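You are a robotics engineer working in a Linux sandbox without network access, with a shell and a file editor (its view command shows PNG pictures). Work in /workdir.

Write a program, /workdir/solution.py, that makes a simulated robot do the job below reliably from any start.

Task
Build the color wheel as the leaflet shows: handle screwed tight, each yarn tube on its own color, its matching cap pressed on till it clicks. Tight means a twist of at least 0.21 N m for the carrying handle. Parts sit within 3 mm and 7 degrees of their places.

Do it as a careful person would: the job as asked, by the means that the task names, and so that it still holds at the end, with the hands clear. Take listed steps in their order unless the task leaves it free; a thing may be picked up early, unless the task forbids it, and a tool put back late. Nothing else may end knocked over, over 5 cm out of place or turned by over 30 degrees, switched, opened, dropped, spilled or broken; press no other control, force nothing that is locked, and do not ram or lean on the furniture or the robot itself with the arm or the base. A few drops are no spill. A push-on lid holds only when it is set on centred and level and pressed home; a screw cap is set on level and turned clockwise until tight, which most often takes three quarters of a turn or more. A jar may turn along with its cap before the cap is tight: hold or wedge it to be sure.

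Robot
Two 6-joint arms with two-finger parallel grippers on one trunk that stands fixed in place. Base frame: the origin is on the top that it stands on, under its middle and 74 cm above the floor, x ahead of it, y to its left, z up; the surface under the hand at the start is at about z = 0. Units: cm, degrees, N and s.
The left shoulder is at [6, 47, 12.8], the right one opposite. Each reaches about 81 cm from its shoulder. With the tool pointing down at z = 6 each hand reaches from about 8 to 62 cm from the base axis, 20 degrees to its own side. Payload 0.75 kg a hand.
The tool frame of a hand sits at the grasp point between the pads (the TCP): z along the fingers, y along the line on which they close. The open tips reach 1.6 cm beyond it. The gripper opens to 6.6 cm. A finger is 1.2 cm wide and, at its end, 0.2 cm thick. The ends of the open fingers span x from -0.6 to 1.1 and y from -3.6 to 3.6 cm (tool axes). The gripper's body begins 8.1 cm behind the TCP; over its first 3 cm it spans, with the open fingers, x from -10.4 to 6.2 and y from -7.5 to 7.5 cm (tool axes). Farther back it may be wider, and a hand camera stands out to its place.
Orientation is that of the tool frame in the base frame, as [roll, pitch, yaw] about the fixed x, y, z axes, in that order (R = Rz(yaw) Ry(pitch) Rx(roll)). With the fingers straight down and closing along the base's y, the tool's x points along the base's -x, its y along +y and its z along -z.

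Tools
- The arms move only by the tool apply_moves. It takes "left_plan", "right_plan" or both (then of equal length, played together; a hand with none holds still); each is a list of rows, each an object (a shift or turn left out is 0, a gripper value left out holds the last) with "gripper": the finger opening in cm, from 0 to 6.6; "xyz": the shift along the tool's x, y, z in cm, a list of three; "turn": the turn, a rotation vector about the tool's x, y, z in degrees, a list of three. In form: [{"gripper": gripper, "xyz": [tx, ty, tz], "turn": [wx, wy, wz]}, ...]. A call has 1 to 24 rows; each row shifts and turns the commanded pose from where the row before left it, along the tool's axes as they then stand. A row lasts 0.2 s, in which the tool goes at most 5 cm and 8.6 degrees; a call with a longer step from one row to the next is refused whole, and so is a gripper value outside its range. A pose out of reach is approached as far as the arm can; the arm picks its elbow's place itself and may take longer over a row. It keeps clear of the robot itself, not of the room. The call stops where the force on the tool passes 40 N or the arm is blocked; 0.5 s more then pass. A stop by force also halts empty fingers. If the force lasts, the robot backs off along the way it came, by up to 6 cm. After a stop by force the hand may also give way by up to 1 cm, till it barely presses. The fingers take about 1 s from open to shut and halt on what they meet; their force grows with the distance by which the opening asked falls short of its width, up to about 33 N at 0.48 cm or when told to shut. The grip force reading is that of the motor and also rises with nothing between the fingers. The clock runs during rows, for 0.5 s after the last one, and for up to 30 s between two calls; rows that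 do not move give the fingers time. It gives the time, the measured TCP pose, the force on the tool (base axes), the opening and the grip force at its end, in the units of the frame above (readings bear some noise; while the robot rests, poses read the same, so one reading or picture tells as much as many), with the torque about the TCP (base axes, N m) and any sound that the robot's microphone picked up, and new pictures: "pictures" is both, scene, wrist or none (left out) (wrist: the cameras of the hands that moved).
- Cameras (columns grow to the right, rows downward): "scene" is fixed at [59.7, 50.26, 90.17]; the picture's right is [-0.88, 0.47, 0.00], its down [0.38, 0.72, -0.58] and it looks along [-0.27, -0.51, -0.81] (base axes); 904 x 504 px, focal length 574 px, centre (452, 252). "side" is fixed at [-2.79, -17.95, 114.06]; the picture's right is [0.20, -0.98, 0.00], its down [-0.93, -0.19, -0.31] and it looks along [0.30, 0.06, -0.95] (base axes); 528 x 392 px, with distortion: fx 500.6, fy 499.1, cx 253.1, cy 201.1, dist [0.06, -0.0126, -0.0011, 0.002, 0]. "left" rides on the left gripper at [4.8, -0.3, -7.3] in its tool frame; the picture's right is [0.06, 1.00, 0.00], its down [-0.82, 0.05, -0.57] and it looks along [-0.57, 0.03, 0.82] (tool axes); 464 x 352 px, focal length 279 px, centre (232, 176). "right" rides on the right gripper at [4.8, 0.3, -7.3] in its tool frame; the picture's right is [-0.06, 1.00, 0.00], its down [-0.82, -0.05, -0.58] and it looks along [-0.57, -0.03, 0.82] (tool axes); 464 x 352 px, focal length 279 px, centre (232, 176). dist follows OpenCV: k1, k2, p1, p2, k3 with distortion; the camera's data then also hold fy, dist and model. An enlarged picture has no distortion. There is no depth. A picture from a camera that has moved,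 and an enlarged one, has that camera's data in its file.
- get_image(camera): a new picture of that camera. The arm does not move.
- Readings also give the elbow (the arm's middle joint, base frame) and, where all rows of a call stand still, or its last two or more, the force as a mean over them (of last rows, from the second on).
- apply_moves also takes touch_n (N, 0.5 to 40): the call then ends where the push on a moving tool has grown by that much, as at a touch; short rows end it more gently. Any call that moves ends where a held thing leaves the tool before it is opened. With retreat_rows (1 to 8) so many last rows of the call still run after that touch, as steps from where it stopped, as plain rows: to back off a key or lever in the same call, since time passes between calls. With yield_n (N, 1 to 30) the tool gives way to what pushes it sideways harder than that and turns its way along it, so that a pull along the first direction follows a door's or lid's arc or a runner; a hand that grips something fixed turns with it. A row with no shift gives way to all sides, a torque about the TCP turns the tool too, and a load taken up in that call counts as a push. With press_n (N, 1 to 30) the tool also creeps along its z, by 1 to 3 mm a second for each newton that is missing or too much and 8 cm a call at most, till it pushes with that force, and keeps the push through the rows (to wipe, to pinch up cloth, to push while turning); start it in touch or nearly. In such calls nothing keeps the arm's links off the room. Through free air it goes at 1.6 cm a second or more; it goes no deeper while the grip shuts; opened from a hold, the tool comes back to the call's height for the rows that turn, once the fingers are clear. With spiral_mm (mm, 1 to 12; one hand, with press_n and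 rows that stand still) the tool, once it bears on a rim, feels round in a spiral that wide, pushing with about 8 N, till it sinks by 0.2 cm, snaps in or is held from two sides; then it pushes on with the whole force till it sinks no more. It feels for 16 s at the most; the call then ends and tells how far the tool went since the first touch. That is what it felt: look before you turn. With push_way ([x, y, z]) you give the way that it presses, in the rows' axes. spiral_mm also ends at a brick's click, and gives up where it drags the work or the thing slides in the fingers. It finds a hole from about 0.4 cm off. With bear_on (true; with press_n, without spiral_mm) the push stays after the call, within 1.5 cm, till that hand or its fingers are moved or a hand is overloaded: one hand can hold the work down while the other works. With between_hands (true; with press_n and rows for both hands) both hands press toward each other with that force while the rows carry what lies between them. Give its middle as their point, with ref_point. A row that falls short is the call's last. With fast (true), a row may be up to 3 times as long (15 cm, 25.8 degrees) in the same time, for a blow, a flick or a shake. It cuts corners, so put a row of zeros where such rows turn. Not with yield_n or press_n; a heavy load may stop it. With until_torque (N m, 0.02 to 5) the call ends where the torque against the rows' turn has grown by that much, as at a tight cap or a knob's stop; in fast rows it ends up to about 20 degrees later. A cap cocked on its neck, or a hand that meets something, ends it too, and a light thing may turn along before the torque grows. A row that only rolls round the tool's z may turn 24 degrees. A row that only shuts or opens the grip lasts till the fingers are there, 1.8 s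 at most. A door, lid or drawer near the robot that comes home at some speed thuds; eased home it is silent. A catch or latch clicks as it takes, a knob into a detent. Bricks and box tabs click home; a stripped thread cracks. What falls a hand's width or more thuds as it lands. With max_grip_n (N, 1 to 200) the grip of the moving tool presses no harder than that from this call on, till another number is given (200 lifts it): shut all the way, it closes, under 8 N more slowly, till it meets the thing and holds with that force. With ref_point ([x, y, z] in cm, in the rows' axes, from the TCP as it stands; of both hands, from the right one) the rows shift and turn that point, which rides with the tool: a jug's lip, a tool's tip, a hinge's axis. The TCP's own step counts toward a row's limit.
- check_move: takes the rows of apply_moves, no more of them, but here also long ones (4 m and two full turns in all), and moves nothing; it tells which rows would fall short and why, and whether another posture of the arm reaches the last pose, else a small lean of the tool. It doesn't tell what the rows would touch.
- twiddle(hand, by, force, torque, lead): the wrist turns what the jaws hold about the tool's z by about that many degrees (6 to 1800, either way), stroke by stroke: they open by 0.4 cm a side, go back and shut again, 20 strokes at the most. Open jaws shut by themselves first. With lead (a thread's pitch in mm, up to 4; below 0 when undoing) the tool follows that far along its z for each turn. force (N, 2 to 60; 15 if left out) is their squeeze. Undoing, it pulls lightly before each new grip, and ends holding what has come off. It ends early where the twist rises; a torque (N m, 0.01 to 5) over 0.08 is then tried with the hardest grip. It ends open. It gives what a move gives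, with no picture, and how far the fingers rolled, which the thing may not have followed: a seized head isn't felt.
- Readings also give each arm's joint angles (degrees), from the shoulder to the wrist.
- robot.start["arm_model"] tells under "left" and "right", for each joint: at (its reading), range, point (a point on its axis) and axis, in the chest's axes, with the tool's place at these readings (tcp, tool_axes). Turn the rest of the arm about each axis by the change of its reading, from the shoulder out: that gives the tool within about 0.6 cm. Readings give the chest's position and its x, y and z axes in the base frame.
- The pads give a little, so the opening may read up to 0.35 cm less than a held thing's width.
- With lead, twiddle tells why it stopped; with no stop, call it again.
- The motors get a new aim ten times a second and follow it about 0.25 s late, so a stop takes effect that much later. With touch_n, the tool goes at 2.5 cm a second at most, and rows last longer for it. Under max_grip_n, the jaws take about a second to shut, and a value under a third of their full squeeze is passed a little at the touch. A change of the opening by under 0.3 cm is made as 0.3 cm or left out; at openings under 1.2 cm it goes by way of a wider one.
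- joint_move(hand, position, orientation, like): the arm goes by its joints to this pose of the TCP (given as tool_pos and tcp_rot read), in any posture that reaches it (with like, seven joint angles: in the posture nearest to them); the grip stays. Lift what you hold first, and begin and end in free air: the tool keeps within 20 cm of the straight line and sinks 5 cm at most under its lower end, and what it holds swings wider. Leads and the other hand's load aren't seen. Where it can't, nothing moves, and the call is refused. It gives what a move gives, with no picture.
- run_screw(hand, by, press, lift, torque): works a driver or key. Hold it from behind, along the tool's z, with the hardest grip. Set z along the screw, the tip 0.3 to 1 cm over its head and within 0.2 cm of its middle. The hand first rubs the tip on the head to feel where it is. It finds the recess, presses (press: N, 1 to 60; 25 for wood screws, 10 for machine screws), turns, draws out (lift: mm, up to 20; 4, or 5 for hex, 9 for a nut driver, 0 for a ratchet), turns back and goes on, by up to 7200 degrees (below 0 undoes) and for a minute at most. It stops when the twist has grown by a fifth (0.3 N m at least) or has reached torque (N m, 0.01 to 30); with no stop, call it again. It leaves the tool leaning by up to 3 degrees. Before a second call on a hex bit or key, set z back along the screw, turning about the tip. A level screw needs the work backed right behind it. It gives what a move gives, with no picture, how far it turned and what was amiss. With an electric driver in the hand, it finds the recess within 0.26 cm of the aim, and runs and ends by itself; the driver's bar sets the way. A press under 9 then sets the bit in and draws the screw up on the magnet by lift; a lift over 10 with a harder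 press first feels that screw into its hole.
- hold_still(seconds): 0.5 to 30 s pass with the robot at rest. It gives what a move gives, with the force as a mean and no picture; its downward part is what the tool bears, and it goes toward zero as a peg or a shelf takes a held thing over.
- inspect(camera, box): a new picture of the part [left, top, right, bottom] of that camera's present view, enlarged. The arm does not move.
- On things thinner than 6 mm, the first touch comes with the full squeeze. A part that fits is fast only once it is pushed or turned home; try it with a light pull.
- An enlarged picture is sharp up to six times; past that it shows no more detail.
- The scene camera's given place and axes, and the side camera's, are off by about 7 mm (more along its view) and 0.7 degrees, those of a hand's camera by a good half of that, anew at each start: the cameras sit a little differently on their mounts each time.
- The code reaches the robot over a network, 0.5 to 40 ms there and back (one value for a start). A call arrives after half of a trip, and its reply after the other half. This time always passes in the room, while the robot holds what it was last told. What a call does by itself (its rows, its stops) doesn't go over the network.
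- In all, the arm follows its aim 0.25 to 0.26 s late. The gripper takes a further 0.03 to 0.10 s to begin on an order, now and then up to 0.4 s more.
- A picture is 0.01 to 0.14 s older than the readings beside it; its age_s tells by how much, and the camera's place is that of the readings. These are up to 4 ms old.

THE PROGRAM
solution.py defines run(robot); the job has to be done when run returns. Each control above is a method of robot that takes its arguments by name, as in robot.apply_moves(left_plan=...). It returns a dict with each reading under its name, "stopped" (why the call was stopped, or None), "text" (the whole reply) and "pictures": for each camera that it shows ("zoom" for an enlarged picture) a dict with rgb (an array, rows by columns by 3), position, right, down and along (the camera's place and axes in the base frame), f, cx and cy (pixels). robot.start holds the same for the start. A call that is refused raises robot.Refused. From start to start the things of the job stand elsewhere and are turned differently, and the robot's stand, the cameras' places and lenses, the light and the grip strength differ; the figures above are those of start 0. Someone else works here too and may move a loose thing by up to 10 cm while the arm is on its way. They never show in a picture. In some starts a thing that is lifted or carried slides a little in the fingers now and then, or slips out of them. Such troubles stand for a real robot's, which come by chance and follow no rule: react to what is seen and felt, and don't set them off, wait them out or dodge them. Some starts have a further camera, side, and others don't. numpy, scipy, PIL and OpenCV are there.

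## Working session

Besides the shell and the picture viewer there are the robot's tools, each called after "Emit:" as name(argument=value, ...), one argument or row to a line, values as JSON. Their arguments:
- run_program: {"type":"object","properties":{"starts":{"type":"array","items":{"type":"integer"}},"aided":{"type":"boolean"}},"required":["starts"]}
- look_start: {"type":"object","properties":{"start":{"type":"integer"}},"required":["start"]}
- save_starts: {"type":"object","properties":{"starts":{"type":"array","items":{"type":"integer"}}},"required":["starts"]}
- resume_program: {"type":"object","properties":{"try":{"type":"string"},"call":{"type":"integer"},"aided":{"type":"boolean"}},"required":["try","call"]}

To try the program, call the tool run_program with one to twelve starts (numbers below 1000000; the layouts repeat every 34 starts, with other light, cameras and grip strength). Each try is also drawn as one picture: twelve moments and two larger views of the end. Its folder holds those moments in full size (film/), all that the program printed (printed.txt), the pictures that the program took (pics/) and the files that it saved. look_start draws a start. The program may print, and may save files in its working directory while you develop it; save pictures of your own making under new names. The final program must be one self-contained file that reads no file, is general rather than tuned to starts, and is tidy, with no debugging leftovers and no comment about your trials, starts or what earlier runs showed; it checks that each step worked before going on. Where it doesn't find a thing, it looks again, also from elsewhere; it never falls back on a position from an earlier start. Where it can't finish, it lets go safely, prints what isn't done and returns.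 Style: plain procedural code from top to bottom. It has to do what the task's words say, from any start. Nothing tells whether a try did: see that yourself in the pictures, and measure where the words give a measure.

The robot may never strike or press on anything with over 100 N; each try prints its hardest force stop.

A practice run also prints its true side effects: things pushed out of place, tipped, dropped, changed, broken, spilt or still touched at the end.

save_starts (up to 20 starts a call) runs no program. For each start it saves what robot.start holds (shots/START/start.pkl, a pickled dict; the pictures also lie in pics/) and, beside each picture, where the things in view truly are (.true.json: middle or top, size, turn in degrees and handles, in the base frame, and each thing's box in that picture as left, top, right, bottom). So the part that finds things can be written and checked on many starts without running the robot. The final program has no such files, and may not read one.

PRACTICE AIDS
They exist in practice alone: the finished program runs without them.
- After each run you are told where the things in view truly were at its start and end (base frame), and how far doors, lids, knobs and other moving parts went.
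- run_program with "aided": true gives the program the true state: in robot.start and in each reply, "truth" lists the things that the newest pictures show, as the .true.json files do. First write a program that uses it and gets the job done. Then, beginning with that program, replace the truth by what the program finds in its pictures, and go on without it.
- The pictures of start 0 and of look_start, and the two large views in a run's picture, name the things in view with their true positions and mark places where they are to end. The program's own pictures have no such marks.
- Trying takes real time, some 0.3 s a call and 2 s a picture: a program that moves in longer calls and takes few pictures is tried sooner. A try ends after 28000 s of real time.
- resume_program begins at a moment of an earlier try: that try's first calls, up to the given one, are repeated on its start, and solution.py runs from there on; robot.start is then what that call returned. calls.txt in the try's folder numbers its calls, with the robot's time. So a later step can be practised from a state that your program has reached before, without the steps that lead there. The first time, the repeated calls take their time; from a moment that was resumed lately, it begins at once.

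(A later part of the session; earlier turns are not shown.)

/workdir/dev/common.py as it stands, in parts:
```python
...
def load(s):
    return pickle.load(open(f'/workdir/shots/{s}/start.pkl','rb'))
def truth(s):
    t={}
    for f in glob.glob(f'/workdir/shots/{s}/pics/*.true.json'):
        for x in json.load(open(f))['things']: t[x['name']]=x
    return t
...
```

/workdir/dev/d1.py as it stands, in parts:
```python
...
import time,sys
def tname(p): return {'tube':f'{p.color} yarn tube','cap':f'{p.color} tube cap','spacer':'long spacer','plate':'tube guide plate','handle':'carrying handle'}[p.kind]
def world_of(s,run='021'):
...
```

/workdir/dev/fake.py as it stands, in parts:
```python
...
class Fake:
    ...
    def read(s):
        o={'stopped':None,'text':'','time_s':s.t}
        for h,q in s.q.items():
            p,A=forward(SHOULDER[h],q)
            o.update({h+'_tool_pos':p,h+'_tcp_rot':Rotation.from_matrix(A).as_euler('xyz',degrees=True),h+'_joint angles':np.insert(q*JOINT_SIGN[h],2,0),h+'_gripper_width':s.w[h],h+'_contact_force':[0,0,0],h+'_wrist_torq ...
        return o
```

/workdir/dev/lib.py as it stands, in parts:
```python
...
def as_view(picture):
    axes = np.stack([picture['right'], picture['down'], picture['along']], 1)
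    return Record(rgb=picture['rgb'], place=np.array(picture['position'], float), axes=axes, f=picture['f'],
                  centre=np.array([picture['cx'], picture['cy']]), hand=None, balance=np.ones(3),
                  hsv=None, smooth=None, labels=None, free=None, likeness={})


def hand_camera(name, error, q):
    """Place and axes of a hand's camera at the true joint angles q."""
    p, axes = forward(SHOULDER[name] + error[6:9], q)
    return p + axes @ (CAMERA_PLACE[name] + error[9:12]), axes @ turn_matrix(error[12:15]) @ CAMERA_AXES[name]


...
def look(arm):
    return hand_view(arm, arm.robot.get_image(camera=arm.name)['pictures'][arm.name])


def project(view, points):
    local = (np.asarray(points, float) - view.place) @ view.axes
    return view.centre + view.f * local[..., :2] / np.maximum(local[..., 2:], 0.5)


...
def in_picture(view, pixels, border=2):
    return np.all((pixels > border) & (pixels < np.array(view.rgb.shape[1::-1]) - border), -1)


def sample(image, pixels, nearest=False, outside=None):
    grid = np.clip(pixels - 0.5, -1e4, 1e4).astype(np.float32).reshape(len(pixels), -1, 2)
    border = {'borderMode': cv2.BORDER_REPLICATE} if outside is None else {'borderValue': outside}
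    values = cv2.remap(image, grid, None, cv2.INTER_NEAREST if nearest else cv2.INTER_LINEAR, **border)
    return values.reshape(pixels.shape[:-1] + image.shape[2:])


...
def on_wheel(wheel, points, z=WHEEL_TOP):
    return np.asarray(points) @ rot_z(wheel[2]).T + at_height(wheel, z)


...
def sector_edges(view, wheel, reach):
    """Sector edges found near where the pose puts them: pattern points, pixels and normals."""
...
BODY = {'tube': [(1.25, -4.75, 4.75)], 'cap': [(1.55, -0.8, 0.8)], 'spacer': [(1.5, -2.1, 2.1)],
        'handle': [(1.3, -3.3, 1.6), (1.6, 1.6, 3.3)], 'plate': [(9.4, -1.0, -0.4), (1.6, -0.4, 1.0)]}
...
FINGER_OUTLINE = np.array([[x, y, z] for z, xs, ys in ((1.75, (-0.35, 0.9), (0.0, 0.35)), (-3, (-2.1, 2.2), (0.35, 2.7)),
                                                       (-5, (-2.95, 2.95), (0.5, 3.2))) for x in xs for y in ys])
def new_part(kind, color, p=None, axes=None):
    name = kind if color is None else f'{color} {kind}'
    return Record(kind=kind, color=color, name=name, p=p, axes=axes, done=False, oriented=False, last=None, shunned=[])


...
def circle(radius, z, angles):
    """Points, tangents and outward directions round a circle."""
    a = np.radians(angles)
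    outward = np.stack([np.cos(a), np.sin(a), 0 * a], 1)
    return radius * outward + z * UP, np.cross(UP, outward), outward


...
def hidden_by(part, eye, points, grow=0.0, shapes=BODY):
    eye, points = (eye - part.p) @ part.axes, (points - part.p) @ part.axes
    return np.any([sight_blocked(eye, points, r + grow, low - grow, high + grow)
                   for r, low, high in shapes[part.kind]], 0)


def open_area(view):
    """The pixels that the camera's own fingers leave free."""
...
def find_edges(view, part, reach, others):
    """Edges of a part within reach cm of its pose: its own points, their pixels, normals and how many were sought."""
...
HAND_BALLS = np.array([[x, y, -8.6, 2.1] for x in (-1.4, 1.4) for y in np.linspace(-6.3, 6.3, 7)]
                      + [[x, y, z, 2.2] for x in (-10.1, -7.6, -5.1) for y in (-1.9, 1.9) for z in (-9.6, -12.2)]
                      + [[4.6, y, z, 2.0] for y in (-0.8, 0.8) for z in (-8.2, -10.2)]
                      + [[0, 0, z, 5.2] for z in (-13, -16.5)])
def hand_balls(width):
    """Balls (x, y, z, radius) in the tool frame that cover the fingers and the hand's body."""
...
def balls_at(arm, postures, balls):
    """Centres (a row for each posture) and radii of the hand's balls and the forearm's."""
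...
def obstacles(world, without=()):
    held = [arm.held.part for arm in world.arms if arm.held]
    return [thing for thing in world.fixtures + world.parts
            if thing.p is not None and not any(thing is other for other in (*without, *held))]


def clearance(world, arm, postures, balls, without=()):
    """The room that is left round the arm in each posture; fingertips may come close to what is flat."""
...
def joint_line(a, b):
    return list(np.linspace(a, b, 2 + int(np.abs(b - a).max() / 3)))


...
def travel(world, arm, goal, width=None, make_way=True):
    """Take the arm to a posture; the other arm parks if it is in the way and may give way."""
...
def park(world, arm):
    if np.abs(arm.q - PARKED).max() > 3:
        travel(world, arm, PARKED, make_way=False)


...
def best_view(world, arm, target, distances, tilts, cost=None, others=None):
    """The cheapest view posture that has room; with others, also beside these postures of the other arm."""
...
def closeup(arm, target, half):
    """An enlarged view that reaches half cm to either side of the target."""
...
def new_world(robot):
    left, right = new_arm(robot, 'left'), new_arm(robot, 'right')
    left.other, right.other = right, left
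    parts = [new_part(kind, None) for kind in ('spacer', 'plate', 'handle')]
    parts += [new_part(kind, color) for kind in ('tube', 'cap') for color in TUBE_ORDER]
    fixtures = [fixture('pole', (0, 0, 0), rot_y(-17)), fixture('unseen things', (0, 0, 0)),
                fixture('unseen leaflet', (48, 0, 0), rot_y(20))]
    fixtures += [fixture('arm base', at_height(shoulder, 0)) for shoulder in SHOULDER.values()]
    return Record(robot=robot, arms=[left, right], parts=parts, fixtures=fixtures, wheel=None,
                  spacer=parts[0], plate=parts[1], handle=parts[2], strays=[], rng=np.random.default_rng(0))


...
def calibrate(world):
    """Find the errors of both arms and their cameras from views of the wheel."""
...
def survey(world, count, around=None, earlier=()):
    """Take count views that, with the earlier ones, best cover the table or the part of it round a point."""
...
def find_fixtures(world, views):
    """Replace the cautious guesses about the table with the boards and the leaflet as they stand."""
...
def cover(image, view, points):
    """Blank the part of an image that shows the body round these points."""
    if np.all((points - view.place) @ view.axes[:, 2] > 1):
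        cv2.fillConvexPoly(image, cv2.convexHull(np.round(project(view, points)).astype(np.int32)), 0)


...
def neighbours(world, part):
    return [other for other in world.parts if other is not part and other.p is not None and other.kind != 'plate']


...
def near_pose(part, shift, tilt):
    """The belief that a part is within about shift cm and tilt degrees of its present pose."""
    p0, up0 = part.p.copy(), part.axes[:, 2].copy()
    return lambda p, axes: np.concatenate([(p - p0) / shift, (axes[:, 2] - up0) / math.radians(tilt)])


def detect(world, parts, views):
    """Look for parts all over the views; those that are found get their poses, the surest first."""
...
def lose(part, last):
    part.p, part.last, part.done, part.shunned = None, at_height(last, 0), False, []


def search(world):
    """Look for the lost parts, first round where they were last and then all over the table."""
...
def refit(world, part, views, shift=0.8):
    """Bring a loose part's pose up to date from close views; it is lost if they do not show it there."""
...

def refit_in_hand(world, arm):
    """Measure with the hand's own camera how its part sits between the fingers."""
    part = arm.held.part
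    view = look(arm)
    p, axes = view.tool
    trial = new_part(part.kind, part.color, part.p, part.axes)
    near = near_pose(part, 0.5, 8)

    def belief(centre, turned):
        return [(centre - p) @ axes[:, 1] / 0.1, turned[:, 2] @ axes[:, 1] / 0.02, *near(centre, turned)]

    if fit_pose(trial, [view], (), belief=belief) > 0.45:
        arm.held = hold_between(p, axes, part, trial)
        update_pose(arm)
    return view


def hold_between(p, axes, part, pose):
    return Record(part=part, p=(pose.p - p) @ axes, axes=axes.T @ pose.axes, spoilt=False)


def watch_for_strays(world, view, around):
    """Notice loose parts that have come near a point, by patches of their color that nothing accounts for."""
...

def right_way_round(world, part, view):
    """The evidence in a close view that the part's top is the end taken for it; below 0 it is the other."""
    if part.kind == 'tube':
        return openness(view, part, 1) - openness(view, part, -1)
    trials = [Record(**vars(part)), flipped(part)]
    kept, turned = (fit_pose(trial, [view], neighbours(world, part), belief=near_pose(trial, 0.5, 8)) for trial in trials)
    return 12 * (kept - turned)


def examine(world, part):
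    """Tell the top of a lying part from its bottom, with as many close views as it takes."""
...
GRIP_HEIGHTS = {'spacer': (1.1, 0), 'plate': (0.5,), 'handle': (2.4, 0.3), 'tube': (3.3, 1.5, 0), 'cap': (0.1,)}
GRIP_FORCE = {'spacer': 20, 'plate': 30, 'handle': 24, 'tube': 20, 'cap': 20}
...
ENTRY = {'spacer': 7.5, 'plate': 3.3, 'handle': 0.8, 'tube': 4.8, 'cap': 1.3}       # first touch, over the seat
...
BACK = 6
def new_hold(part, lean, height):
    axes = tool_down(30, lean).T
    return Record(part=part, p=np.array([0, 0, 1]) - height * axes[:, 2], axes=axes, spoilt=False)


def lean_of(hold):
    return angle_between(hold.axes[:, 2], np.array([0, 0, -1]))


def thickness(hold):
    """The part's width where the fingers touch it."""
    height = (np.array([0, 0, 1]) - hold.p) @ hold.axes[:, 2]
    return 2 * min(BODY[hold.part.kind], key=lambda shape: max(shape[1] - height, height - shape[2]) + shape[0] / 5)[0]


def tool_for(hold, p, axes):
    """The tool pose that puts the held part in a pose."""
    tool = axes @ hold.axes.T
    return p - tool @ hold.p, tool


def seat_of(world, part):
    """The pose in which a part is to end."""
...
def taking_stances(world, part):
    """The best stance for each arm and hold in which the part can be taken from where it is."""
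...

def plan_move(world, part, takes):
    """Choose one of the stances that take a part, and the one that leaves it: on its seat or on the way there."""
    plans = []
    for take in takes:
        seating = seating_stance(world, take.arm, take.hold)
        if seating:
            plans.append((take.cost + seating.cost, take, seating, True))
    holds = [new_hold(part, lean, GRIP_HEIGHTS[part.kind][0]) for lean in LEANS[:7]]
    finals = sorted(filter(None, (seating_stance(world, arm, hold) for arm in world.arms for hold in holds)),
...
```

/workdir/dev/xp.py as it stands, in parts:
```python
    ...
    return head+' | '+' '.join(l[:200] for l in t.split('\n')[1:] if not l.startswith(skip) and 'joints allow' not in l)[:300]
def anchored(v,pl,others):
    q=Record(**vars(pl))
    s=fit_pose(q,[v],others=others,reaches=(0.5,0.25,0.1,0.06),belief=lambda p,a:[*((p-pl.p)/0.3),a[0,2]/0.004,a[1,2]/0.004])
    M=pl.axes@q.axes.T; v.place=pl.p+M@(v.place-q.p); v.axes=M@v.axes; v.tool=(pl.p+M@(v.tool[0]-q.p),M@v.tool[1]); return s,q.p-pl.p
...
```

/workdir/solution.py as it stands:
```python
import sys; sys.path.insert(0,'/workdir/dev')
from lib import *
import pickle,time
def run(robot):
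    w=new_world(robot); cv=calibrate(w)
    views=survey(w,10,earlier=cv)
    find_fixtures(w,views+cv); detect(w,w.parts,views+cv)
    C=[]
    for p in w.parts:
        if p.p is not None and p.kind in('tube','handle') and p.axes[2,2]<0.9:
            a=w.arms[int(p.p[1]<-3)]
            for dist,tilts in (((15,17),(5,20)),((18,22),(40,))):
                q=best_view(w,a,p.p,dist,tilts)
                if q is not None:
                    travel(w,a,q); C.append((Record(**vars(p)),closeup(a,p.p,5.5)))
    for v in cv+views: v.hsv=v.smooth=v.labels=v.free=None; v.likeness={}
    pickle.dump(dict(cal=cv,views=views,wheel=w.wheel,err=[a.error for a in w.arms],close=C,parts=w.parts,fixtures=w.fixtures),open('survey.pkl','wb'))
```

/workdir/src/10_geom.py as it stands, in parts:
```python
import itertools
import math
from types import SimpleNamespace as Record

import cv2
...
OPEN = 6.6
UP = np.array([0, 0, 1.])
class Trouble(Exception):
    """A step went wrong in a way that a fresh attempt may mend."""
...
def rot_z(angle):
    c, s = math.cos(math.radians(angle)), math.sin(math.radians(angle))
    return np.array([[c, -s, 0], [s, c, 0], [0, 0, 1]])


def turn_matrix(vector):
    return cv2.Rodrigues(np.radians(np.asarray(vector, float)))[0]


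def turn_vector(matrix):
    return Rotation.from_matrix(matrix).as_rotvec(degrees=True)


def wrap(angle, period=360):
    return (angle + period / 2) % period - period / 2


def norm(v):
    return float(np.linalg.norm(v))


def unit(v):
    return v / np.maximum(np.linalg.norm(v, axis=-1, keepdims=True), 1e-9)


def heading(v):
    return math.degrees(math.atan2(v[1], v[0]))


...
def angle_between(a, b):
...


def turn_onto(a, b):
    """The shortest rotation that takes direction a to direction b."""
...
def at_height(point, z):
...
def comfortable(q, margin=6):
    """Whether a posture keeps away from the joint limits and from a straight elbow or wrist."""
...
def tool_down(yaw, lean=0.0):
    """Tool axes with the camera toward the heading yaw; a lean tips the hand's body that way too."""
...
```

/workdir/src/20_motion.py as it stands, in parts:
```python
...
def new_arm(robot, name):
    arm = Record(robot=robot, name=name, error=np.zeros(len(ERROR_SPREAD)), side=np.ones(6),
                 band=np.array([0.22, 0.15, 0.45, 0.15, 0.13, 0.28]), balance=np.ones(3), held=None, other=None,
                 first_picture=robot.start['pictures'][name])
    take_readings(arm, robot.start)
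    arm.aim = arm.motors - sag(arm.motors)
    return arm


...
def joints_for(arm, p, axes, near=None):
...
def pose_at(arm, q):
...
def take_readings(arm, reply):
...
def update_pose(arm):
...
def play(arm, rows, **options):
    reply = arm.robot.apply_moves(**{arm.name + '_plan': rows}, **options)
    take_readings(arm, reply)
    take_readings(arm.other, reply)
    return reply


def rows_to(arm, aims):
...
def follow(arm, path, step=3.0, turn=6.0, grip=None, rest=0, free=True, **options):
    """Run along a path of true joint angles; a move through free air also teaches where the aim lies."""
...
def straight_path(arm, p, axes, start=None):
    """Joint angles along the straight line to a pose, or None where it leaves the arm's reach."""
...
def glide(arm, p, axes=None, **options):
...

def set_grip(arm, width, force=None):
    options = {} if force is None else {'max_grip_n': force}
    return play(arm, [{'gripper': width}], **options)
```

```bash
cd /workdir/src; cat > 75_take.py <<'E'


# ---------------------------------------------------------------- taking and leaving parts

def gripping(arm):
    return -0.65 < arm.width - thickness(arm.held) < 0.3


def check_grip(arm):
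    if not gripping(arm):
        raise Trouble(f'the {arm.held.part.name} is not held well: the opening is {arm.width:.1f} cm')


def matching_axes(axes, part):
    """The axes nearest to the given ones that, by its symmetry, describe the part as it is."""
    up = part.axes[:, 2] * (np.sign(part.axes[:, 2] @ axes[:, 2]) if part.kind == 'spacer' else 1)
    axes = turn_onto(axes[:, 2], up) @ axes
    return axes @ rot_z(wrap(heading(axes.T @ part.axes[:, 0]), 60)) if part.kind == 'plate' else axes


def refit_neighbours(world, part, view):
    for other in neighbours(world, part):
        if not other.done and norm((other.p - part.p)[:2]) < 8 and in_picture(view, project(view, other.p), 15):
            trial = Record(**vars(other))
            if fit_pose(trial, [view], neighbours(world, other), (0.8, 0.4, 0.2), near_pose(other, 0.5, 2)) > 0.6:
                other.p = trial.p


def take(world, stance):
    """Go for a part, close the fingers on it and lift it; False if a closer look calls for a new plan."""
    arm, part = stance.arm, stance.hold.part
    travel(world, arm, stance.back, stance.width)
    view = look(arm)
    refit(world, part, [view])
    watch_for_strays(world, view, part.p)
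    refit_neighbours(world, part, view)
    axes = matching_axes(stance.axes, part)
    p, tool = tool_for(stance.hold, part.p, axes)
    way = straight_path(arm, p, tool)
    if (way is None or norm(part.p - stance.p) > 1.5 or angle_between(axes[:, 2], stance.axes[:, 2]) > 12
            or clearance(world, arm, way, hand_balls(stance.width), [part]).min() < 0):
        return False
    arm.stance = stance
    part.shunned.append(tool)
    glide(arm, p - 1.8 * tool[:, 2], tool, step=2)
    refit(world, part, [look(arm)], 0.35)
    p, tool = tool_for(stance.hold, part.p, matching_axes(axes, part))
    for back in (0.9, 0):
        glide(arm, p - back * tool[:, 2], tool, free=back > 0)
        if (p - arm.p) @ tool[:, 2] > back + 0.5:
            raise Trouble(f'the fingers met something on their way to the {part.name}')
    set_grip(arm, 0, GRIP_FORCE[part.kind])
    part.axes = matching_axes(axes, part)
    hold = hold_between(arm.p, arm.axes, part, part)
    hold.p[1], hold.axes = 0, turn_onto(hold.axes[:, 2], hold.axes[:, 2] * [1, 0, 1]) @ hold.axes
    arm.held = hold
    check_grip(arm)
    glide(arm, at_height(arm.p, pose_at(arm, stance.above)[0][2]), step=1.5)
    check_grip(arm)
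    arm.stance, part.shunned = None, []
    return True


def carry(world, stance):
    travel(world, stance.arm, stance.above)
    check_grip(stance.arm)
    stance.arm.stance = stance


def lower(arm, p, axes, step, give):
    """Come down to a tool pose by small steps, or until something holds the tool back by give cm."""
    top = arm.p[2] - p[2]
    for height in np.linspace(top, 0, max(1, math.ceil(top / step)) + 1)[1:]:
        glide(arm, p + height * UP, axes, free=False)
        if arm.p[2] - p[2] - height > give:
            return


def let_go(arm):
    """Open the fingers and draw the hand back along them."""
    arm.held = None
    set_grip(arm, arm.stance.width)
    arm.stance = None
    for back in (BACK, BACK / 2, 1):
        path = straight_path(arm, arm.p - back * arm.axes[:, 2], arm.axes)
        if path:
            follow(arm, path, step=2)
            return


def put_down(world, stance):
    arm, part = stance.arm, stance.hold.part
    carry(world, stance)
    watch_for_strays(world, refit_in_hand(world, arm), stance.p)
    p, tool = tool_for(arm.held, stance.p, turn_onto(part.axes[:, 2], stance.axes[:, 2]) @ part.axes)
    glide(arm, p + 1.4 * UP, tool, step=1.5)
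    glide(arm, p + 0.7 * UP, tool)
    lower(arm, p - 0.8 * UP, tool, 0.25, 0.17)
    let_go(arm)
E
cat > 80_gauge.py <<'E'


# ---------------------------------------------------------------- gauging over the wheel
#
# Each view is first tied to the wheel's pattern and the plate. What is then measured in it holds
# for the wheel, whatever is left of the arms' errors.

def landmarks(world, view, reach, others):
    """Known points of the wheel and the seated plate, with their pixels and normals in a view."""
    pixels = max(2, round(reach * view.f / norm(view.place - at_height(world.wheel, 0))))
    local, found, normals = sector_edges(view, world.wheel, pixels)
    points = on_wheel(world.wheel, local)
    keep = sample(open_area(view), found, True, 0) > 0 if len(found) else np.zeros(0, bool)
    for other in others:
        keep &= ~hidden_by(other, view.place, points, 0.3)
    marks = [(points[keep], found[keep], normals[keep])]
    if world.plate.done:
        plate = world.plate
        local, found, normals, _ = find_edges(view, plate, reach, [other for other in others if other is not plate])
        marks.append((plate.p + local @ plate.axes.T, found, normals))
    return [np.concatenate(x) for x in zip(*marks)]


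def anchored(world, view, pivot):
    """The view, shifted so that the landmarks show where they are known to be; None if they do not."""
    others = [part for part in world.parts if part.p is not None and norm((part.p - world.wheel)[:2]) < 16]

    def shifted(x):
        turn = turn_matrix(x[3:])
        return Record(**{**vars(view), 'place': pivot + x[:3] + turn @ (view.place - pivot), 'axes': turn @ view.axes,
                         'tool': (pivot + x[:3] + turn @ (view.tool[0] - pivot), turn @ view.tool[1])})

    def misses(x):
        return ((project(shifted(x), points) - found) * normals).sum(1) * scale

    def residuals(x):
        scaled = misses(x) / (0.25 * reach)
        return np.concatenate([0.5 * np.sign(scaled) * np.sqrt(np.log1p(scaled ** 2)), x / [0.4, 0.4, 0.2, 0.4, 0.4, 1]])

    x, scale = np.zeros(6), norm(view.place - pivot) / view.f
    for reach in (0.8, 0.4, 0.2, 0.1, 0.06):
        points, found, normals = landmarks(world, view if reach == 0.8 else shifted(x), reach, others)
        if len(points) < 35:
            return None
        x = least_squares(residuals, x, max_nfev=10).x
    return shifted(x) if np.mean(np.abs(misses(x)) < 0.02 + scale) > 0.6 else None


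def mask_fingers(view, arm):
    for side in (-1, 1):
        corners = (FINGER_OUTLINE + [0, arm.width / 2 - 0.1, 0]) * [1.15, side, 1]
        cover(open_area(view), view, arm.p + corners @ arm.axes.T)


def watch_postures(world, stance):
    """Two postures from which the other arm sees the part over its seat, from different sides."""
    arm, part = stance.arm, stance.hold.part
    target = stance.p + (ENTRY[part.kind] + BODY[part.kind][0][1] + 1) * UP
    marks = target + np.vstack([circle(1.5, z, np.arange(0, 360, 60))[0] for z in (0, 2)])
    standing = [other for other in obstacles(world, [part]) if other.done and other.kind != 'plate']
    hand, radii = balls_at(arm, [stance.q], HAND_BALLS)
    postures, sides = [], [stance.tool[:, 0]]

    def cost(place):
        hidden = np.any([marks[:, 0] > np.inf] + [hidden_by(other, place, marks, -0.1) for other in standing], 0).mean()
        beside = np.linalg.norm(np.cross(hand[0] - target, unit(place - target)), axis=1) - radii
        side = unit(at_height(place - target, 0))
        return 4 * hidden + max(0, 2 - beside.min()) + 3 * (side @ sides[-1]) ** 2 + norm(place - target) / 30

    for _ in range(2):
        q = best_view(world, arm.other, at_height(stance.p, 7), (24, 30), (52, 64), cost, [stance.q, stance.above])
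        if q is None:
            raise Trouble(f'the {arm.other.name} hand finds no place to watch from')
        postures.append(q)
        sides.append(unit(at_height(hand_camera(arm.other.name, arm.other.error, q)[0] - target, 0)))
    return postures


def watch(world, arm, postures, point):
    """Views of the wheel round a point by the other arm's camera, tied to the landmarks."""
    views = []
    for q in sorted(postures, key=lambda q: norm(q - arm.other.q)):
        if norm(q - arm.other.q) > 3:
            travel(world, arm.other, q, OPEN, make_way=False)
        view = closeup(arm.other, at_height(point, 7), 9.5)
        mask_fingers(view, arm)
        views.append(anchored(world, view, at_height(point, 6)))
    if not any(views):
        world.wheel_lost = True
        raise Trouble('the wheel base is not where it was')
    return list(filter(None, views))


def gauge(world, arm, postures, seat):
    """Measure the held part against the wheel, and take the result for its place in the hand."""
    part = arm.held.part
    views = watch(world, arm, postures, seat)
    own = anchored(world, look(arm), at_height(seat, 6))
    trial = new_part(part.kind, part.color, part.p, part.axes)
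    near = near_pose(part, 0.4, 4)

    def belief(p, axes):
        centred = [(p - own.tool[0]) @ own.tool[1][:, 1] / 0.12] if own else []
        return [*centred, axes[:, 2] @ arm.axes[:, 1] / 0.015, *near(p, axes)]

    share = fit_pose(trial, views, neighbours(world, part), (1.2, 0.6, 0.3, 0.15, 0.1, 0.06), belief)
    if share < 0.4:
        arm.held.spoilt = True
        raise Trouble(f'the {part.name} does not sit in the hand as it should')
    arm.held = hold_between(arm.p, arm.axes, part, trial)
    update_pose(arm)


def measure(world, part, views, start):
    """Fit a part that stands on the wheel; it is lost if the views do not show it."""
    trial = new_part(part.kind, part.color, *start)
    if fit_pose(trial, views, neighbours(world, part), (0.6, 0.3, 0.15, 0.1, 0.06), near_pose(trial, 0.4, 3)) < 0.4:
        lose(part, start[0])
        raise Trouble(f'the {part.name} is not to be seen on its seat')
    part.p, part.axes = trial.p, trial.axes
E
cat > 90_steps.py <<'E'


# ---------------------------------------------------------------- the steps of the job

def seating_pose(world, arm):
    """The tool pose that puts the held part on its seat."""
    part = arm.held.part
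    p, axes = seat_of(world, part)
    return tool_for(arm.held, p, matching_axes(part.axes, new_part(part.kind, None, p, axes)))


def insert(world, stance, postures):
    """Line the held part up over its seat and bring it down; a part that meets a rim is lifted and lined up anew."""
    arm, part = stance.arm, stance.hold.part
    entry, seat = ENTRY[part.kind], seat_of(world, part)[0]

    def hover(*heights):
        p, tool = seating_pose(world, arm)
        for height in heights:
            glide(arm, p + (entry + height) * UP, tool, step=1.5)

    hover(1.6)
    gauge(world, arm, postures, seat)
    for _ in range(5):
        hover(1.1, 0.7)
        gauge(world, arm, postures, seat)
        lower_end = part.p + BODY[part.kind][0][1] * part.axes[:, 2]
        if norm((lower_end - seat)[:2]) < 0.13 and angle_between(part.axes[:, 2], UP) < 3:
            hover(0.3)
            p, tool = seating_pose(world, arm)
            lower(arm, p - 0.1 * UP, tool, 0.5, 0.3)
            if part.p[2] - seat[2] < (0.7 if part.kind == 'cap' else 0.45):
                return
        check_grip(arm)
        hover(1.7)
    arm.held.spoilt = True
    raise Trouble(f'the {part.name} does not go onto its seat')


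def clicked(reply):
    return any(line.startswith('heard') and ('snap' in line or 'click' in line) for line in reply['text'].split('\n'))


def press(arm, depth):
    """Push down by small steps until there is a click; whether there was one."""
    p, axes = arm.p, arm.axes
    for deeper in np.arange(0.3, depth + 0.01, 0.3):
        if arm.clicks:
            break
        glide(arm, p - deeper * UP, axes, free=False)
    return arm.clicks > 0


def twist(arm, sink):
    """Turn the held handle clockwise as far as the wrist goes or until it is tight; the angle and whether it is."""
    handle, start = arm.held.part, arm.q[5]
    path, q = [], arm.q
    for angle in range(8, 330, 8):
        q = joints_for(arm, *tool_for(arm.held, handle.p - (sink + angle / 2900) * UP, rot_z(-angle) @ handle.axes), q)
        if not comfortable(q, 3) or q[5] > 160:
            break
        path.append(q)
    reply = follow(arm, path, turn=8, free=False, until_torque=0.2) if path else {'stopped': None}
    return arm.q[5] - start, bool(reply['stopped']) and abs(arm.torque[2]) > TIGHT


TIGHT = 0.38


def screw_on(world, arm):
    """Screw the held handle down, stroke by stroke, until it is tight."""
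    handle, turned = world.handle, 0
    for stroke in range(12):
        angle, tight = twist(arm, 0.05)
        turned += angle
        if tight:
            return
        arm.held = None
        set_grip(arm, 4.8)
        hold = new_hold(handle, 0, GRIP_HEIGHTS['handle'][0])
        p = tool_for(hold, handle.p, np.eye(3))[0]
        q = joints_for(arm, p, tool_down(heading(arm.axes[:, 0])), arm.q)
        path = [back for back in joint_line(q, np.array([*q[:5], -160])) if comfortable(back, 3)]
        follow(arm, path, turn=16)
        set_grip(arm, 0, GRIP_FORCE['handle'])
        handle.p, handle.axes = at_height(arm.p, handle.p[2]), np.eye(3)
        arm.held = hold_between(arm.p, arm.axes, handle, handle)
        check_grip(arm)
    raise Trouble('the handle does not get tight')


def seat(world, stance):
    arm, part = stance.arm, stance.hold.part
    postures = watch_postures(world, stance)
    carry(world, stance)
    arm.clicks = 0
    insert(world, stance, postures)
    if part.kind == 'handle':
        screw_on(world, arm)
    if part.kind == 'cap':
        press(arm, 1.2)
    let_go(arm)
    p, axes = seat_of(world, part)
    views = watch(world, arm, postures, p)
    measure(world, part, views, (p - 0.5 * UP * (part.kind == 'handle'), axes))
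    if part.kind == 'handle':
        measure(world, world.plate, views, (world.plate.p, world.plate.axes))
    part.done = True


def recover(world):
    """Bring the hands clear, and find again what has been lost."""
    for arm in world.arms:
        if arm.held:
            play(arm, [{}] * 4)
            if not gripping(arm):
                lose(arm.held.part, arm.p)
                arm.held = None
        if arm.stance and arm.held:
            stance, arm.stance = arm.stance, None
            glide(arm, at_height(arm.p, pose_at(arm, stance.above)[0][2]))
        elif arm.stance:
            let_go(arm)
    search(world)


def advance(world, part):
    """One move of a part: onto its seat if an arm can put it there, else to a better place."""
    holder = next((arm for arm in world.arms if arm.held), None)
    if part.p is None:
        raise Trouble(f'the {part.name} is not to be found')
    if not (holder or part.oriented or part.kind in ('spacer', 'plate') or part.axes[2, 2] > 0.8):
        examine(world, part)
    takes = [Record(arm=holder, hold=holder.held, cost=0)] if holder else taking_stances(world, part)
    taking, leaving, final = plan_move(world, part, takes)
    if holder or take(world, taking):
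        (seat if final else put_down)(world, leaving)


def install(world, part):
    troubled = False
    for _ in range(14):
        try:
            if troubled:
                recover(world)
            troubled = False
            advance(world, part)
            if part.done:
                return
        except Trouble as trouble:
            print(f'{part.name}: {trouble}')
            troubled = True
    raise Trouble(f'gave up on the {part.name}')


def start_up(robot):
    world = new_world(robot)
    views = calibrate(world)
    views += survey(world, 10, earlier=views)
    find_fixtures(world, views)
    for part in world.parts:
        part.last = np.array([33, 25 if part.color else -35, 0])
    detect(world, world.parts, views)
    search(world)
    return world


def run(robot):
    world = start_up(robot)
    for part in world.parts:
        install(world, part)
    for arm in world.arms:
        park(world, arm)
E
python - <<'E'
def sub(f,a,b):
    s=open(f).read(); assert s.count(a)==1,(f,a,s.count(a)); open(f,'w').write(s.replace(a,b))
sub('20_motion.py',"first_picture=robot","stance=None, clicks=0, first_picture=robot")
sub('20_motion.py',"""    take_readings(arm.other, reply)
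    return reply
""","""    take_readings(arm.other, reply)
    arm.clicks += len(re.findall('heard.*(snap|click)', reply['text']))
    return reply
""")
sub('10_geom.py',"import math\n","import math\nimport re\n")
sub('90_steps.py','''def clicked(reply):
    return any(line.startswith('heard') and ('snap' in line or 'click' in line) for line in reply['text'].split('\\n'))


''','')
sub('60_start.py',"strays=[], rng","strays=[], wheel_lost=False, rng")
E
cd ../dev; cat > tail.py <<'E'


# ================================================================ development only
import pickle, time, copy, json, os, traceback
CFG = json.load(open('/workdir/dev/cfg.json'))
np.set_printoptions(precision=2, suppress=True, linewidth=200)
LOG = open('log.txt', 'w', buffering=1)
ST = Record(calls=0, t=0, n=0, truth={}, world=None, pics=0)
def log(*a): print(f'[{ST.calls} {ST.t:.0f}s]', *a, file=LOG)
class Spy:
    def __init__(s, robot): s.r = robot; s.start = robot.start; s.Refused = robot.Refused
    def __getattr__(s, name):
        def call(**k):
            ST.calls += 1
            r = getattr(s.r, name)(**k); ST.t = r.get('time_s', ST.t)
            if r.get('truth'):
                t = r['truth']; ST.truth = {x['name']: x for x in (t if isinstance(t, list) else t['things'])}
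            for l in r['text'].split('\n'):
                if l.startswith('heard'): log(l)
            if r.get('stopped'): log('STOP', r['stopped'])
            return r
        return call
def tr(p):
    n = {'tube': f'{p.color} yarn tube', 'cap': f'{p.color} tube cap', 'spacer': 'long spacer', 'plate': 'tube guide plate', 'handle': 'carrying handle'}[p.kind]
    t = ST.truth.get(n)
    return f"T{t['centre']} t{t['tilt']}" if t else ''
def ps(p): return f'{p.name} {p.p} up{p.axes[:, 2] * 57.3} h{heading(p.axes[:, 0]):.1f} {tr(p)}' if p.p is not None else f'{p.name} lost'
def bare(v):
    return Record(**{**vars(v), 'hsv': None, 'smooth': None, 'labels': None, 'likeness': {}})
def snapshot(world):
    rob = world.robot
    for x in (world, *world.arms): x.robot = None
    s = pickle.dumps(world)
    for x in (world, *world.arms): x.robot = rob
    return s
def dump(name, **k):
    ST.n += 1
    pickle.dump(k, open(f'{ST.n:03d}_{name}.pkl', 'wb'))
def wrapf(name, after=None, before=None):
    f = globals()[name]
    def g(*a, **k):
        t = time.process_time(); b = before(*a, **k) if before else None
        r = f(*a, **k)
        if after: after(Record(r=r, b=b, dt=time.process_time() - t), *a, **k)
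        return r
    globals()[name] = g
def sd(s):
    if not hasattr(s, 'tool'): return 'held'
    return f'{s.arm.name} c{s.cost:.1f} lean{lean_of(s.hold) * np.sign(s.hold.axes[0, 2] + 1e-9):.0f} p{s.p} w{s.width:.1f} q{s.q.round()}'
_fit = fit_pose
def fit_pose(part, views, *a, **k):
    ST.share = _fit(part, views, *a, **k); ST.views = views
    return ST.share
wrapf('plan_move', lambda o, w, p, t: log(f'PLAN {o.dt:.1f}s', p.name, '\n    take', sd(o.r[0]), '\n    seat' if o.r[2] else '\n    put', sd(o.r[1])))
wrapf('refit', lambda o, w, p, v, *a: log('refit', ps(p), f'sh{ST.share:.2f} d{p.p - o.b}'), lambda w, p, v, *a: p.p)
wrapf('refit_in_hand', lambda o, w, a: log('inhand', ps(a.held.part), f'sh{ST.share:.2f} d{a.held.p - o.b.p} {angle_between(a.held.axes[:, 2], o.b.axes[:, 2]):.1f}'), lambda w, a: a.held)
wrapf('right_way_round', lambda o, w, p, v: log('evidence', round(float(o.r), 2)))
wrapf('set_grip', lambda o, a, w, *f: log('grip', a.name, round(w, 1), '->', a.width))
wrapf('lower', lambda o, a, p, *x: log('lowered', a.p - p, 'F', a.force, ps(a.held.part).split(' up')[0] if a.held else ''))
wrapf('press', lambda o, a, d: log('pressed', o.r, a.force, a.held.part.p if a.held else a.p))
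wrapf('twist', lambda o, a, *x: log('twist', o.r, a.torque, a.force, a.p))
def _g(o, w, a, posts, seat):
    p = a.held.part
    log(f'gauge {o.dt:.1f}s', ps(p), f'sh{ST.share:.2f} n{len(ST.views)} miss{(p.p + BODY[p.kind][0][1] * p.axes[:, 2] - seat)[:2]} d{p.p - o.b[0]}')
    if CFG.get('dump'): dump('gauge', world=o.b[1], arm=a.name, seat=seat, views=ST.raw, truth=ST.truth, result=(p.p, p.axes))
def _gb(w, a, *x):
    ST.raw = []; return a.held.part.p, snapshot(w)
wrapf('gauge', _g, _gb)
ST.raw = []
def _a(o, w, v, pivot):
    ST.raw.append(bare(v))
    log('   anchor', v.hand, None if o.r is None else f'{pivot - v.place - (pivot - o.r.place) @ o.r.axes @ v.axes.T} {turn_vector(o.r.axes @ v.axes.T)} az{heading(v.place - pivot):.0f}')
wrapf('anchored', _a)
wrapf('measure', lambda o, w, p, *x: log('MEASURED', ps(p), f'sh{ST.share:.2f} off{p.p - seat_of(w, p)[0]}'))
wrapf('detect', lambda o, w, parts, v: log(f'detect {o.dt:.1f}s', *['\n    ' + ps(p) for p in parts]))
def _ck(w, part):
    open(f'state_{ST.calls:04d}.pkl', 'wb').write(snapshot(w))
wrapf('advance', None, _ck)
_print = print
def print(*a, **k):
    if 'file' not in k: log('PRINT', *a)
    _print(*a, **k)
_start_up = start_up
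def start_up(robot):
    if CFG.get('state'):
        w = pickle.load(open(CFG['state'], 'rb')); ST.calls = int(CFG['state'][-8:-4])
        for x in (w, *w.arms): x.robot = robot
    else:
        w = _start_up(robot)
    ST.world = w
    log('wheel', w.wheel)
    return w
_install = install
class Enough(BaseException): pass
def install(w, part):
    if w.parts.index(next(p for p in w.parts if p is part)) >= CFG.get('count', 99): raise Enough
    if not part.done: _install(w, part)
_run = run
def run(robot):
    try:
        _run(Spy(robot))
    except Enough:
        pass
    except Exception:
        log(traceback.format_exc()); _print(traceback.format_exc()[-600:])
    log('END cpu', time.process_time())
E
sed -i 's/w.parts.index(next(p for p in w.parts if p is part))/[p.name for p in w.parts].index(part.name)/' tail.py
cat > build.py <<'E'
import glob,sys,json
def source():
    return ''.join(open(f).read() for f in sorted(glob.glob('/workdir/src/*.py')))
if __name__=='__main__':
    open('/workdir/dev/lib.py','w').write(source())
    if len(sys.argv)>1:
        if sys.argv[1]=='final': open('/workdir/solution.py','w').write(source())
        else:
            json.dump(eval('dict('+sys.argv[1]+')'),open('/workdir/dev/cfg.json','w'))
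            open('/workdir/solution.py','w').write(source()+open('/workdir/dev/tail.py').read())
E
python build.py "dump=1,count=4"
cat > p2.py <<'E'
from d1 import *
import cProfile,pstats
W=pickle.load(open('worlds.pkl','rb'))
def sd(s): return f'{s.arm.name[0]} c{s.cost:.1f} l{lean_of(s.hold) * np.sign(s.hold.axes[0, 2] + 1e-9):.0f} {s.p.round()}'
def test(s,verbose=True):
    w=new_world(Fake(s)); w.wheel,w.fixtures,w.parts=W[s]; w.spacer,w.plate,w.handle=w.parts[:3]
    for p in w.parts:
        t=time.time(); o=[]
        for k in range(3):
            try: a,b,fin=plan_move(w,p,taking_stances(w,p))
            except Trouble as e: o.append('FAIL '+str(e)); p.p,p.axes=seat_of(w,p); break
            o.append(sd(a)+' > '+sd(b)); p.p,p.axes=b.p,b.axes
            if fin: break
        p.done=True
        if verbose or 'FAIL' in o[-1]: print(s,p.name,f'{time.time()-t:.1f}',' | '.join(o))
for s in map(int,sys.argv[1:]): test(s)
E
python p2.py 20 5
```

```text
20 spacer 0.8 r c0.0 l0 [ 45. -39.   3.] > r c0.0 l0 [ 28. -12.   3.]
20 plate 0.1 r c0.0 l0 [ 34. -44.   3.] > r c0.0 l0 [ 28. -12.   6.]
20 handle 0.7 r c0.2 l-60 [ 20. -38.   2.] > r c0.4 l-60 [ 44. -38.   3.] | r c0.0 l0 [ 44. -38.   3.] > r c0.0 l0 [ 28. -12.  11.]
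20 red tube 0.5 l c0.1 l-20 [22. 15.  6.] > l c1.8 l-20 [ 22. -12.   6.]
20 orange tube 0.6 l c0.0 l-10 [29. 18.  6.] > l c0.7 l-10 [25. -6.  6.]
20 yellow tube 1.9 l c0.6 l-60 [24. 40.  1.] > l c0.3 l-60 [22.  2.  5.] | r c0.0 l0 [22.  2.  5.] > r c0.1 l0 [31. -6.  6.]
20 purple tube 2.0 r c0.7 l-60 [45.  1.  1.] > r c0.4 l-60 [ 42. -22.   5.] | r c0.0 l0 [ 42. -22.   5.] > r c0.1 l0 [ 25. -17.   6.]
20 blue tube 2.5 l c3.5 l-60 [12. 10.  1.] > l c0.5 l-60 [14.  0.  5.] | r c0.0 l10 [14.  0.  5.] > r c0.7 l10 [ 32. -17.   6.]
20 green tube 0.2 FAIL there is no way to move the green tube
20 red cap 0.8 r c0.2 l10 [31.  5.  1.] > r c0.3 l10 [ 22. -12.  10.]
20 orange cap 1.0 l c1.2 l-10 [42. 33.  2.] > l c0.7 l-10 [25. -6. 10.]
20 yellow cap 2.6 l c1.0 l-20 [31. 34.  1.] > l c1.9 l-20 [31. -6. 10.]
20 purple cap 7.8 l c0.8 l0 [25. 30.  2.] > l c0.8 l0 [14.  0.  1.] | r c0.8 l0 [14.  0.  1.] > r c0.5 l0 [ 25. -17.  10.]
20 blue cap 7.3 l c0.0 l20 [19. 35.  1.] > l c1.0 l20 [12.  6.  1.] | r c0.8 l0 [12.  6.  1.] > r c1.0 l0 [ 32. -17.  10.]
20 green cap 1.0 r c1.5 l20 [28. 11.  2.] > r c0.9 l20 [ 35. -12.  10.]
5 spacer 2.5 l c0.8 l-60 [22. -5.  2.] > l c0.4 l-60 [12. -6.  2.] | l c0.0 l0 [12. -6.  2.] > l c0.0 l0 [32. 10.  3.]
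5 plate 0.0 r c0.2 l-20 [ 24. -28.   2.] > r c1.8 l-20 [32. 10.  6.]
5 handle 1.1 r c0.3 l-60 [ 35. -13.   2.] > r c0.4 l-60 [12. -2.  3.] | l c0.0 l0 [12. -2.  3.] > l c0.0 l0 [32. 10. 11.]
5 red tube 1.5 l c0.5 l-60 [26. 59.  1.] > l c0.4 l-60 [12. -4.  5.] | l c0.0 l0 [12. -4.  5.] > l c0.0 l0 [38.  9.  6.]
5 orange tube 1.0 l c0.0 l0 [23. 30.  6.] > l c0.3 l0 [35.  4.  6.]
5 yellow tube 1.0 l c0.0 l-10 [45. 52.  6.] > l c0.8 l-10 [29.  4.  6.]
5 purple tube 3.6 l c0.1 l-90 [53. 38.  1.] > l c0.1 l-90 [10. 14.  1.] | l c1.3 l-60 [10. 14.  1.] > l c0.4 l-60 [44. 22.  5.] | l c0.0 l10 [44. 22.  5.] > l c1.0 l10 [36. 15.  6.]
5 blue tube 0.9 l c0.0 l-10 [34. 52.  6.] > l c0.2 l-10 [29. 15.  6.]
5 green tube 1.9 l c0.6 l-60 [18. 20.  1.] > l c0.4 l-60 [44. 22.  5.] | l c0.0 l0 [44. 22.  5.] > l c0.1 l0 [26. 10.  6.]
5 red cap 0.9 l c0.8 l0 [38. 26.  2.] > l c0.0 l0 [38.  9. 10.]
5 orange cap 0.9 l c3.0 l0 [19. 34.  1.] > l c0.4 l0 [35.  4. 10.]
5 yellow cap 1.0 l c0.8 l0 [29. 38.  2.] > l c0.7 l0 [29.  4. 10.]
5 purple cap 1.2 l c0.8 l0 [33. 43.  2.] > l c1.2 l0 [36. 15. 10.]
5 blue cap 0.7 l c0.7 l0 [20. 46.  2.] > l c0.0 l0 [29. 15. 10.]
5 green cap 0.8 l c0.6 l-10 [21. 39.  2.] > l c0.4 l-10 [26. 10. 10.]
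```

```bash
cd /workdir/dev; sed -i 's/np.sign(s.hold.axes\[0, 2\] + 1e-9)/-np.sign(s.hold.axes[0, 2] + 1e-9)/' tail.py p2.py; python build.py "dump=1,count=4"
```

```text
(no output)
```

Emit:
run_program(
  starts=[0],
  aided=true,
)

```text
start 0: the program ran to its end; ended at 296 s after 302 calls; force stops 0; side effects: wheel guide is still touched; picture: runs/022_start0/film.png
truly, at the start (base frame, cm): color wheel base middle [25.8, -11.4, 4.3], turned -7.0 degrees; long spacer middle [33.2, -29.0, 2.9], turned 154.0 degrees; tube guide plate middle [39.0, -49.4, 2.3], turned -179.0 degrees; red yarn tube middle [44.0, 0.8, 1.2], turned 2.0 degrees; orange yarn tube middle [20.7, 6.8, 5.6], turned -61.0 degrees; yellow yarn tube middle [43.5, 32.2, 5.6], turned 93.0 degrees; green yarn tube middle [33.5, 13.7, 5.6], turned 165.0 degrees; blue yarn tube middle [32.4, 24.6, 5.6], turned -107.0 degrees; purple yarn tube middle [23.3, 11.7, 5.6], turned -35.0 degrees; carrying handle middle [45.3, -33.0, 2.3], turned -119.0 degrees; red tube cap middle [37.1, 6.6, 1.6], turned 179.0 degrees; orange tube cap middle [20.7, 25.2, 1.6], turned 175.0 degrees; yellow tube cap middle [29.8, 18.5, 1.6], turned 8.0 degrees; green tube cap middle [38.3, 31.9, 1.6], turned -9.0 degrees; blue tube cap middle [22.6, 34.6, 1.4], turned 148.0 degrees; purple tube cap middle [30.1, 32.3, 1.6], turned -160.0 degrees
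truly, at the end (base frame, cm): color wheel base middle [25.8, -11.4, 4.3], turned -7.0 degrees; long spacer middle [25.8, -11.3, 3.1], turned 105.0 degrees; tube guide plate middle [26.0, -11.3, 12.6], turned -67.0 degrees; red yarn tube middle [44.0, 0.8, 1.2], turned 2.0 degrees; orange yarn tube middle [20.7, 6.8, 5.6], turned -61.0 degrees; yellow yarn tube middle [43.5, 32.2, 5.6], turned 93.0 degrees; green yarn tube middle [33.5, 13.7, 5.6], turned 165.0 degrees; blue yarn tube middle [32.4, 24.6, 5.6], turned -107.0 degrees; purple yarn tube middle [23.3, 11.7, 5.6], turned -35.0 degrees; carrying handle middle [45.6, -33.1, 2.3], turned -44.0 degrees; red tube cap middle [37.1, 6.6, 1.6], turned 179.0 degrees; orange tube cap middle [20.7, 25.2, 1.6], turned 175.0 degrees; yellow tube cap middle [29.8, 18.5, 1.6], turned 8.0 degrees; green tube cap middle [38.3, 31.9, 1.6], turned -9.0 degrees; blue tube cap middle [22.6, 34.6, 1.4], turned 148.0 degrees; purple tube cap middle [30.1, 32.3, 1.6], turned -160.0 degrees
plate: the wheel base is not where it was
plate: the wheel base is not where it was
plate: the wheel base is not where it was
plate: the plate does not go onto its seat
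plate: there is no way to move the plate
plate: there is no way to move the plate
plate: there is no way to move the plate
plate: there is no way to move the plate
plate: there is no way to move the plate
plate: there is no way to move the plate
plate: there is no way to move the plate
plate: there is no way to move the plate
plate: there is no way to move the plate
plate: there is no way to move the plate
Traceback (most recent call last):
  File "solution.py", line 2078, in run
    _run(Spy(robot))
    ~~~~^^^^^^^^^^^^
  File "solution.py", line 1975, in run
    install(world, part)
    ~~~~~~~^^^^^^^^^^^^^
  File "solution.py", line 2074, in install
    if not part.done: _install(w, part)
                      ~~~~~~~~^^^^^^^^^
  File "solution.py", line 1957, in install
    raise Trouble(f'gave up on the {part.name}')
<run_path>.Trouble: gave up on the plate
```

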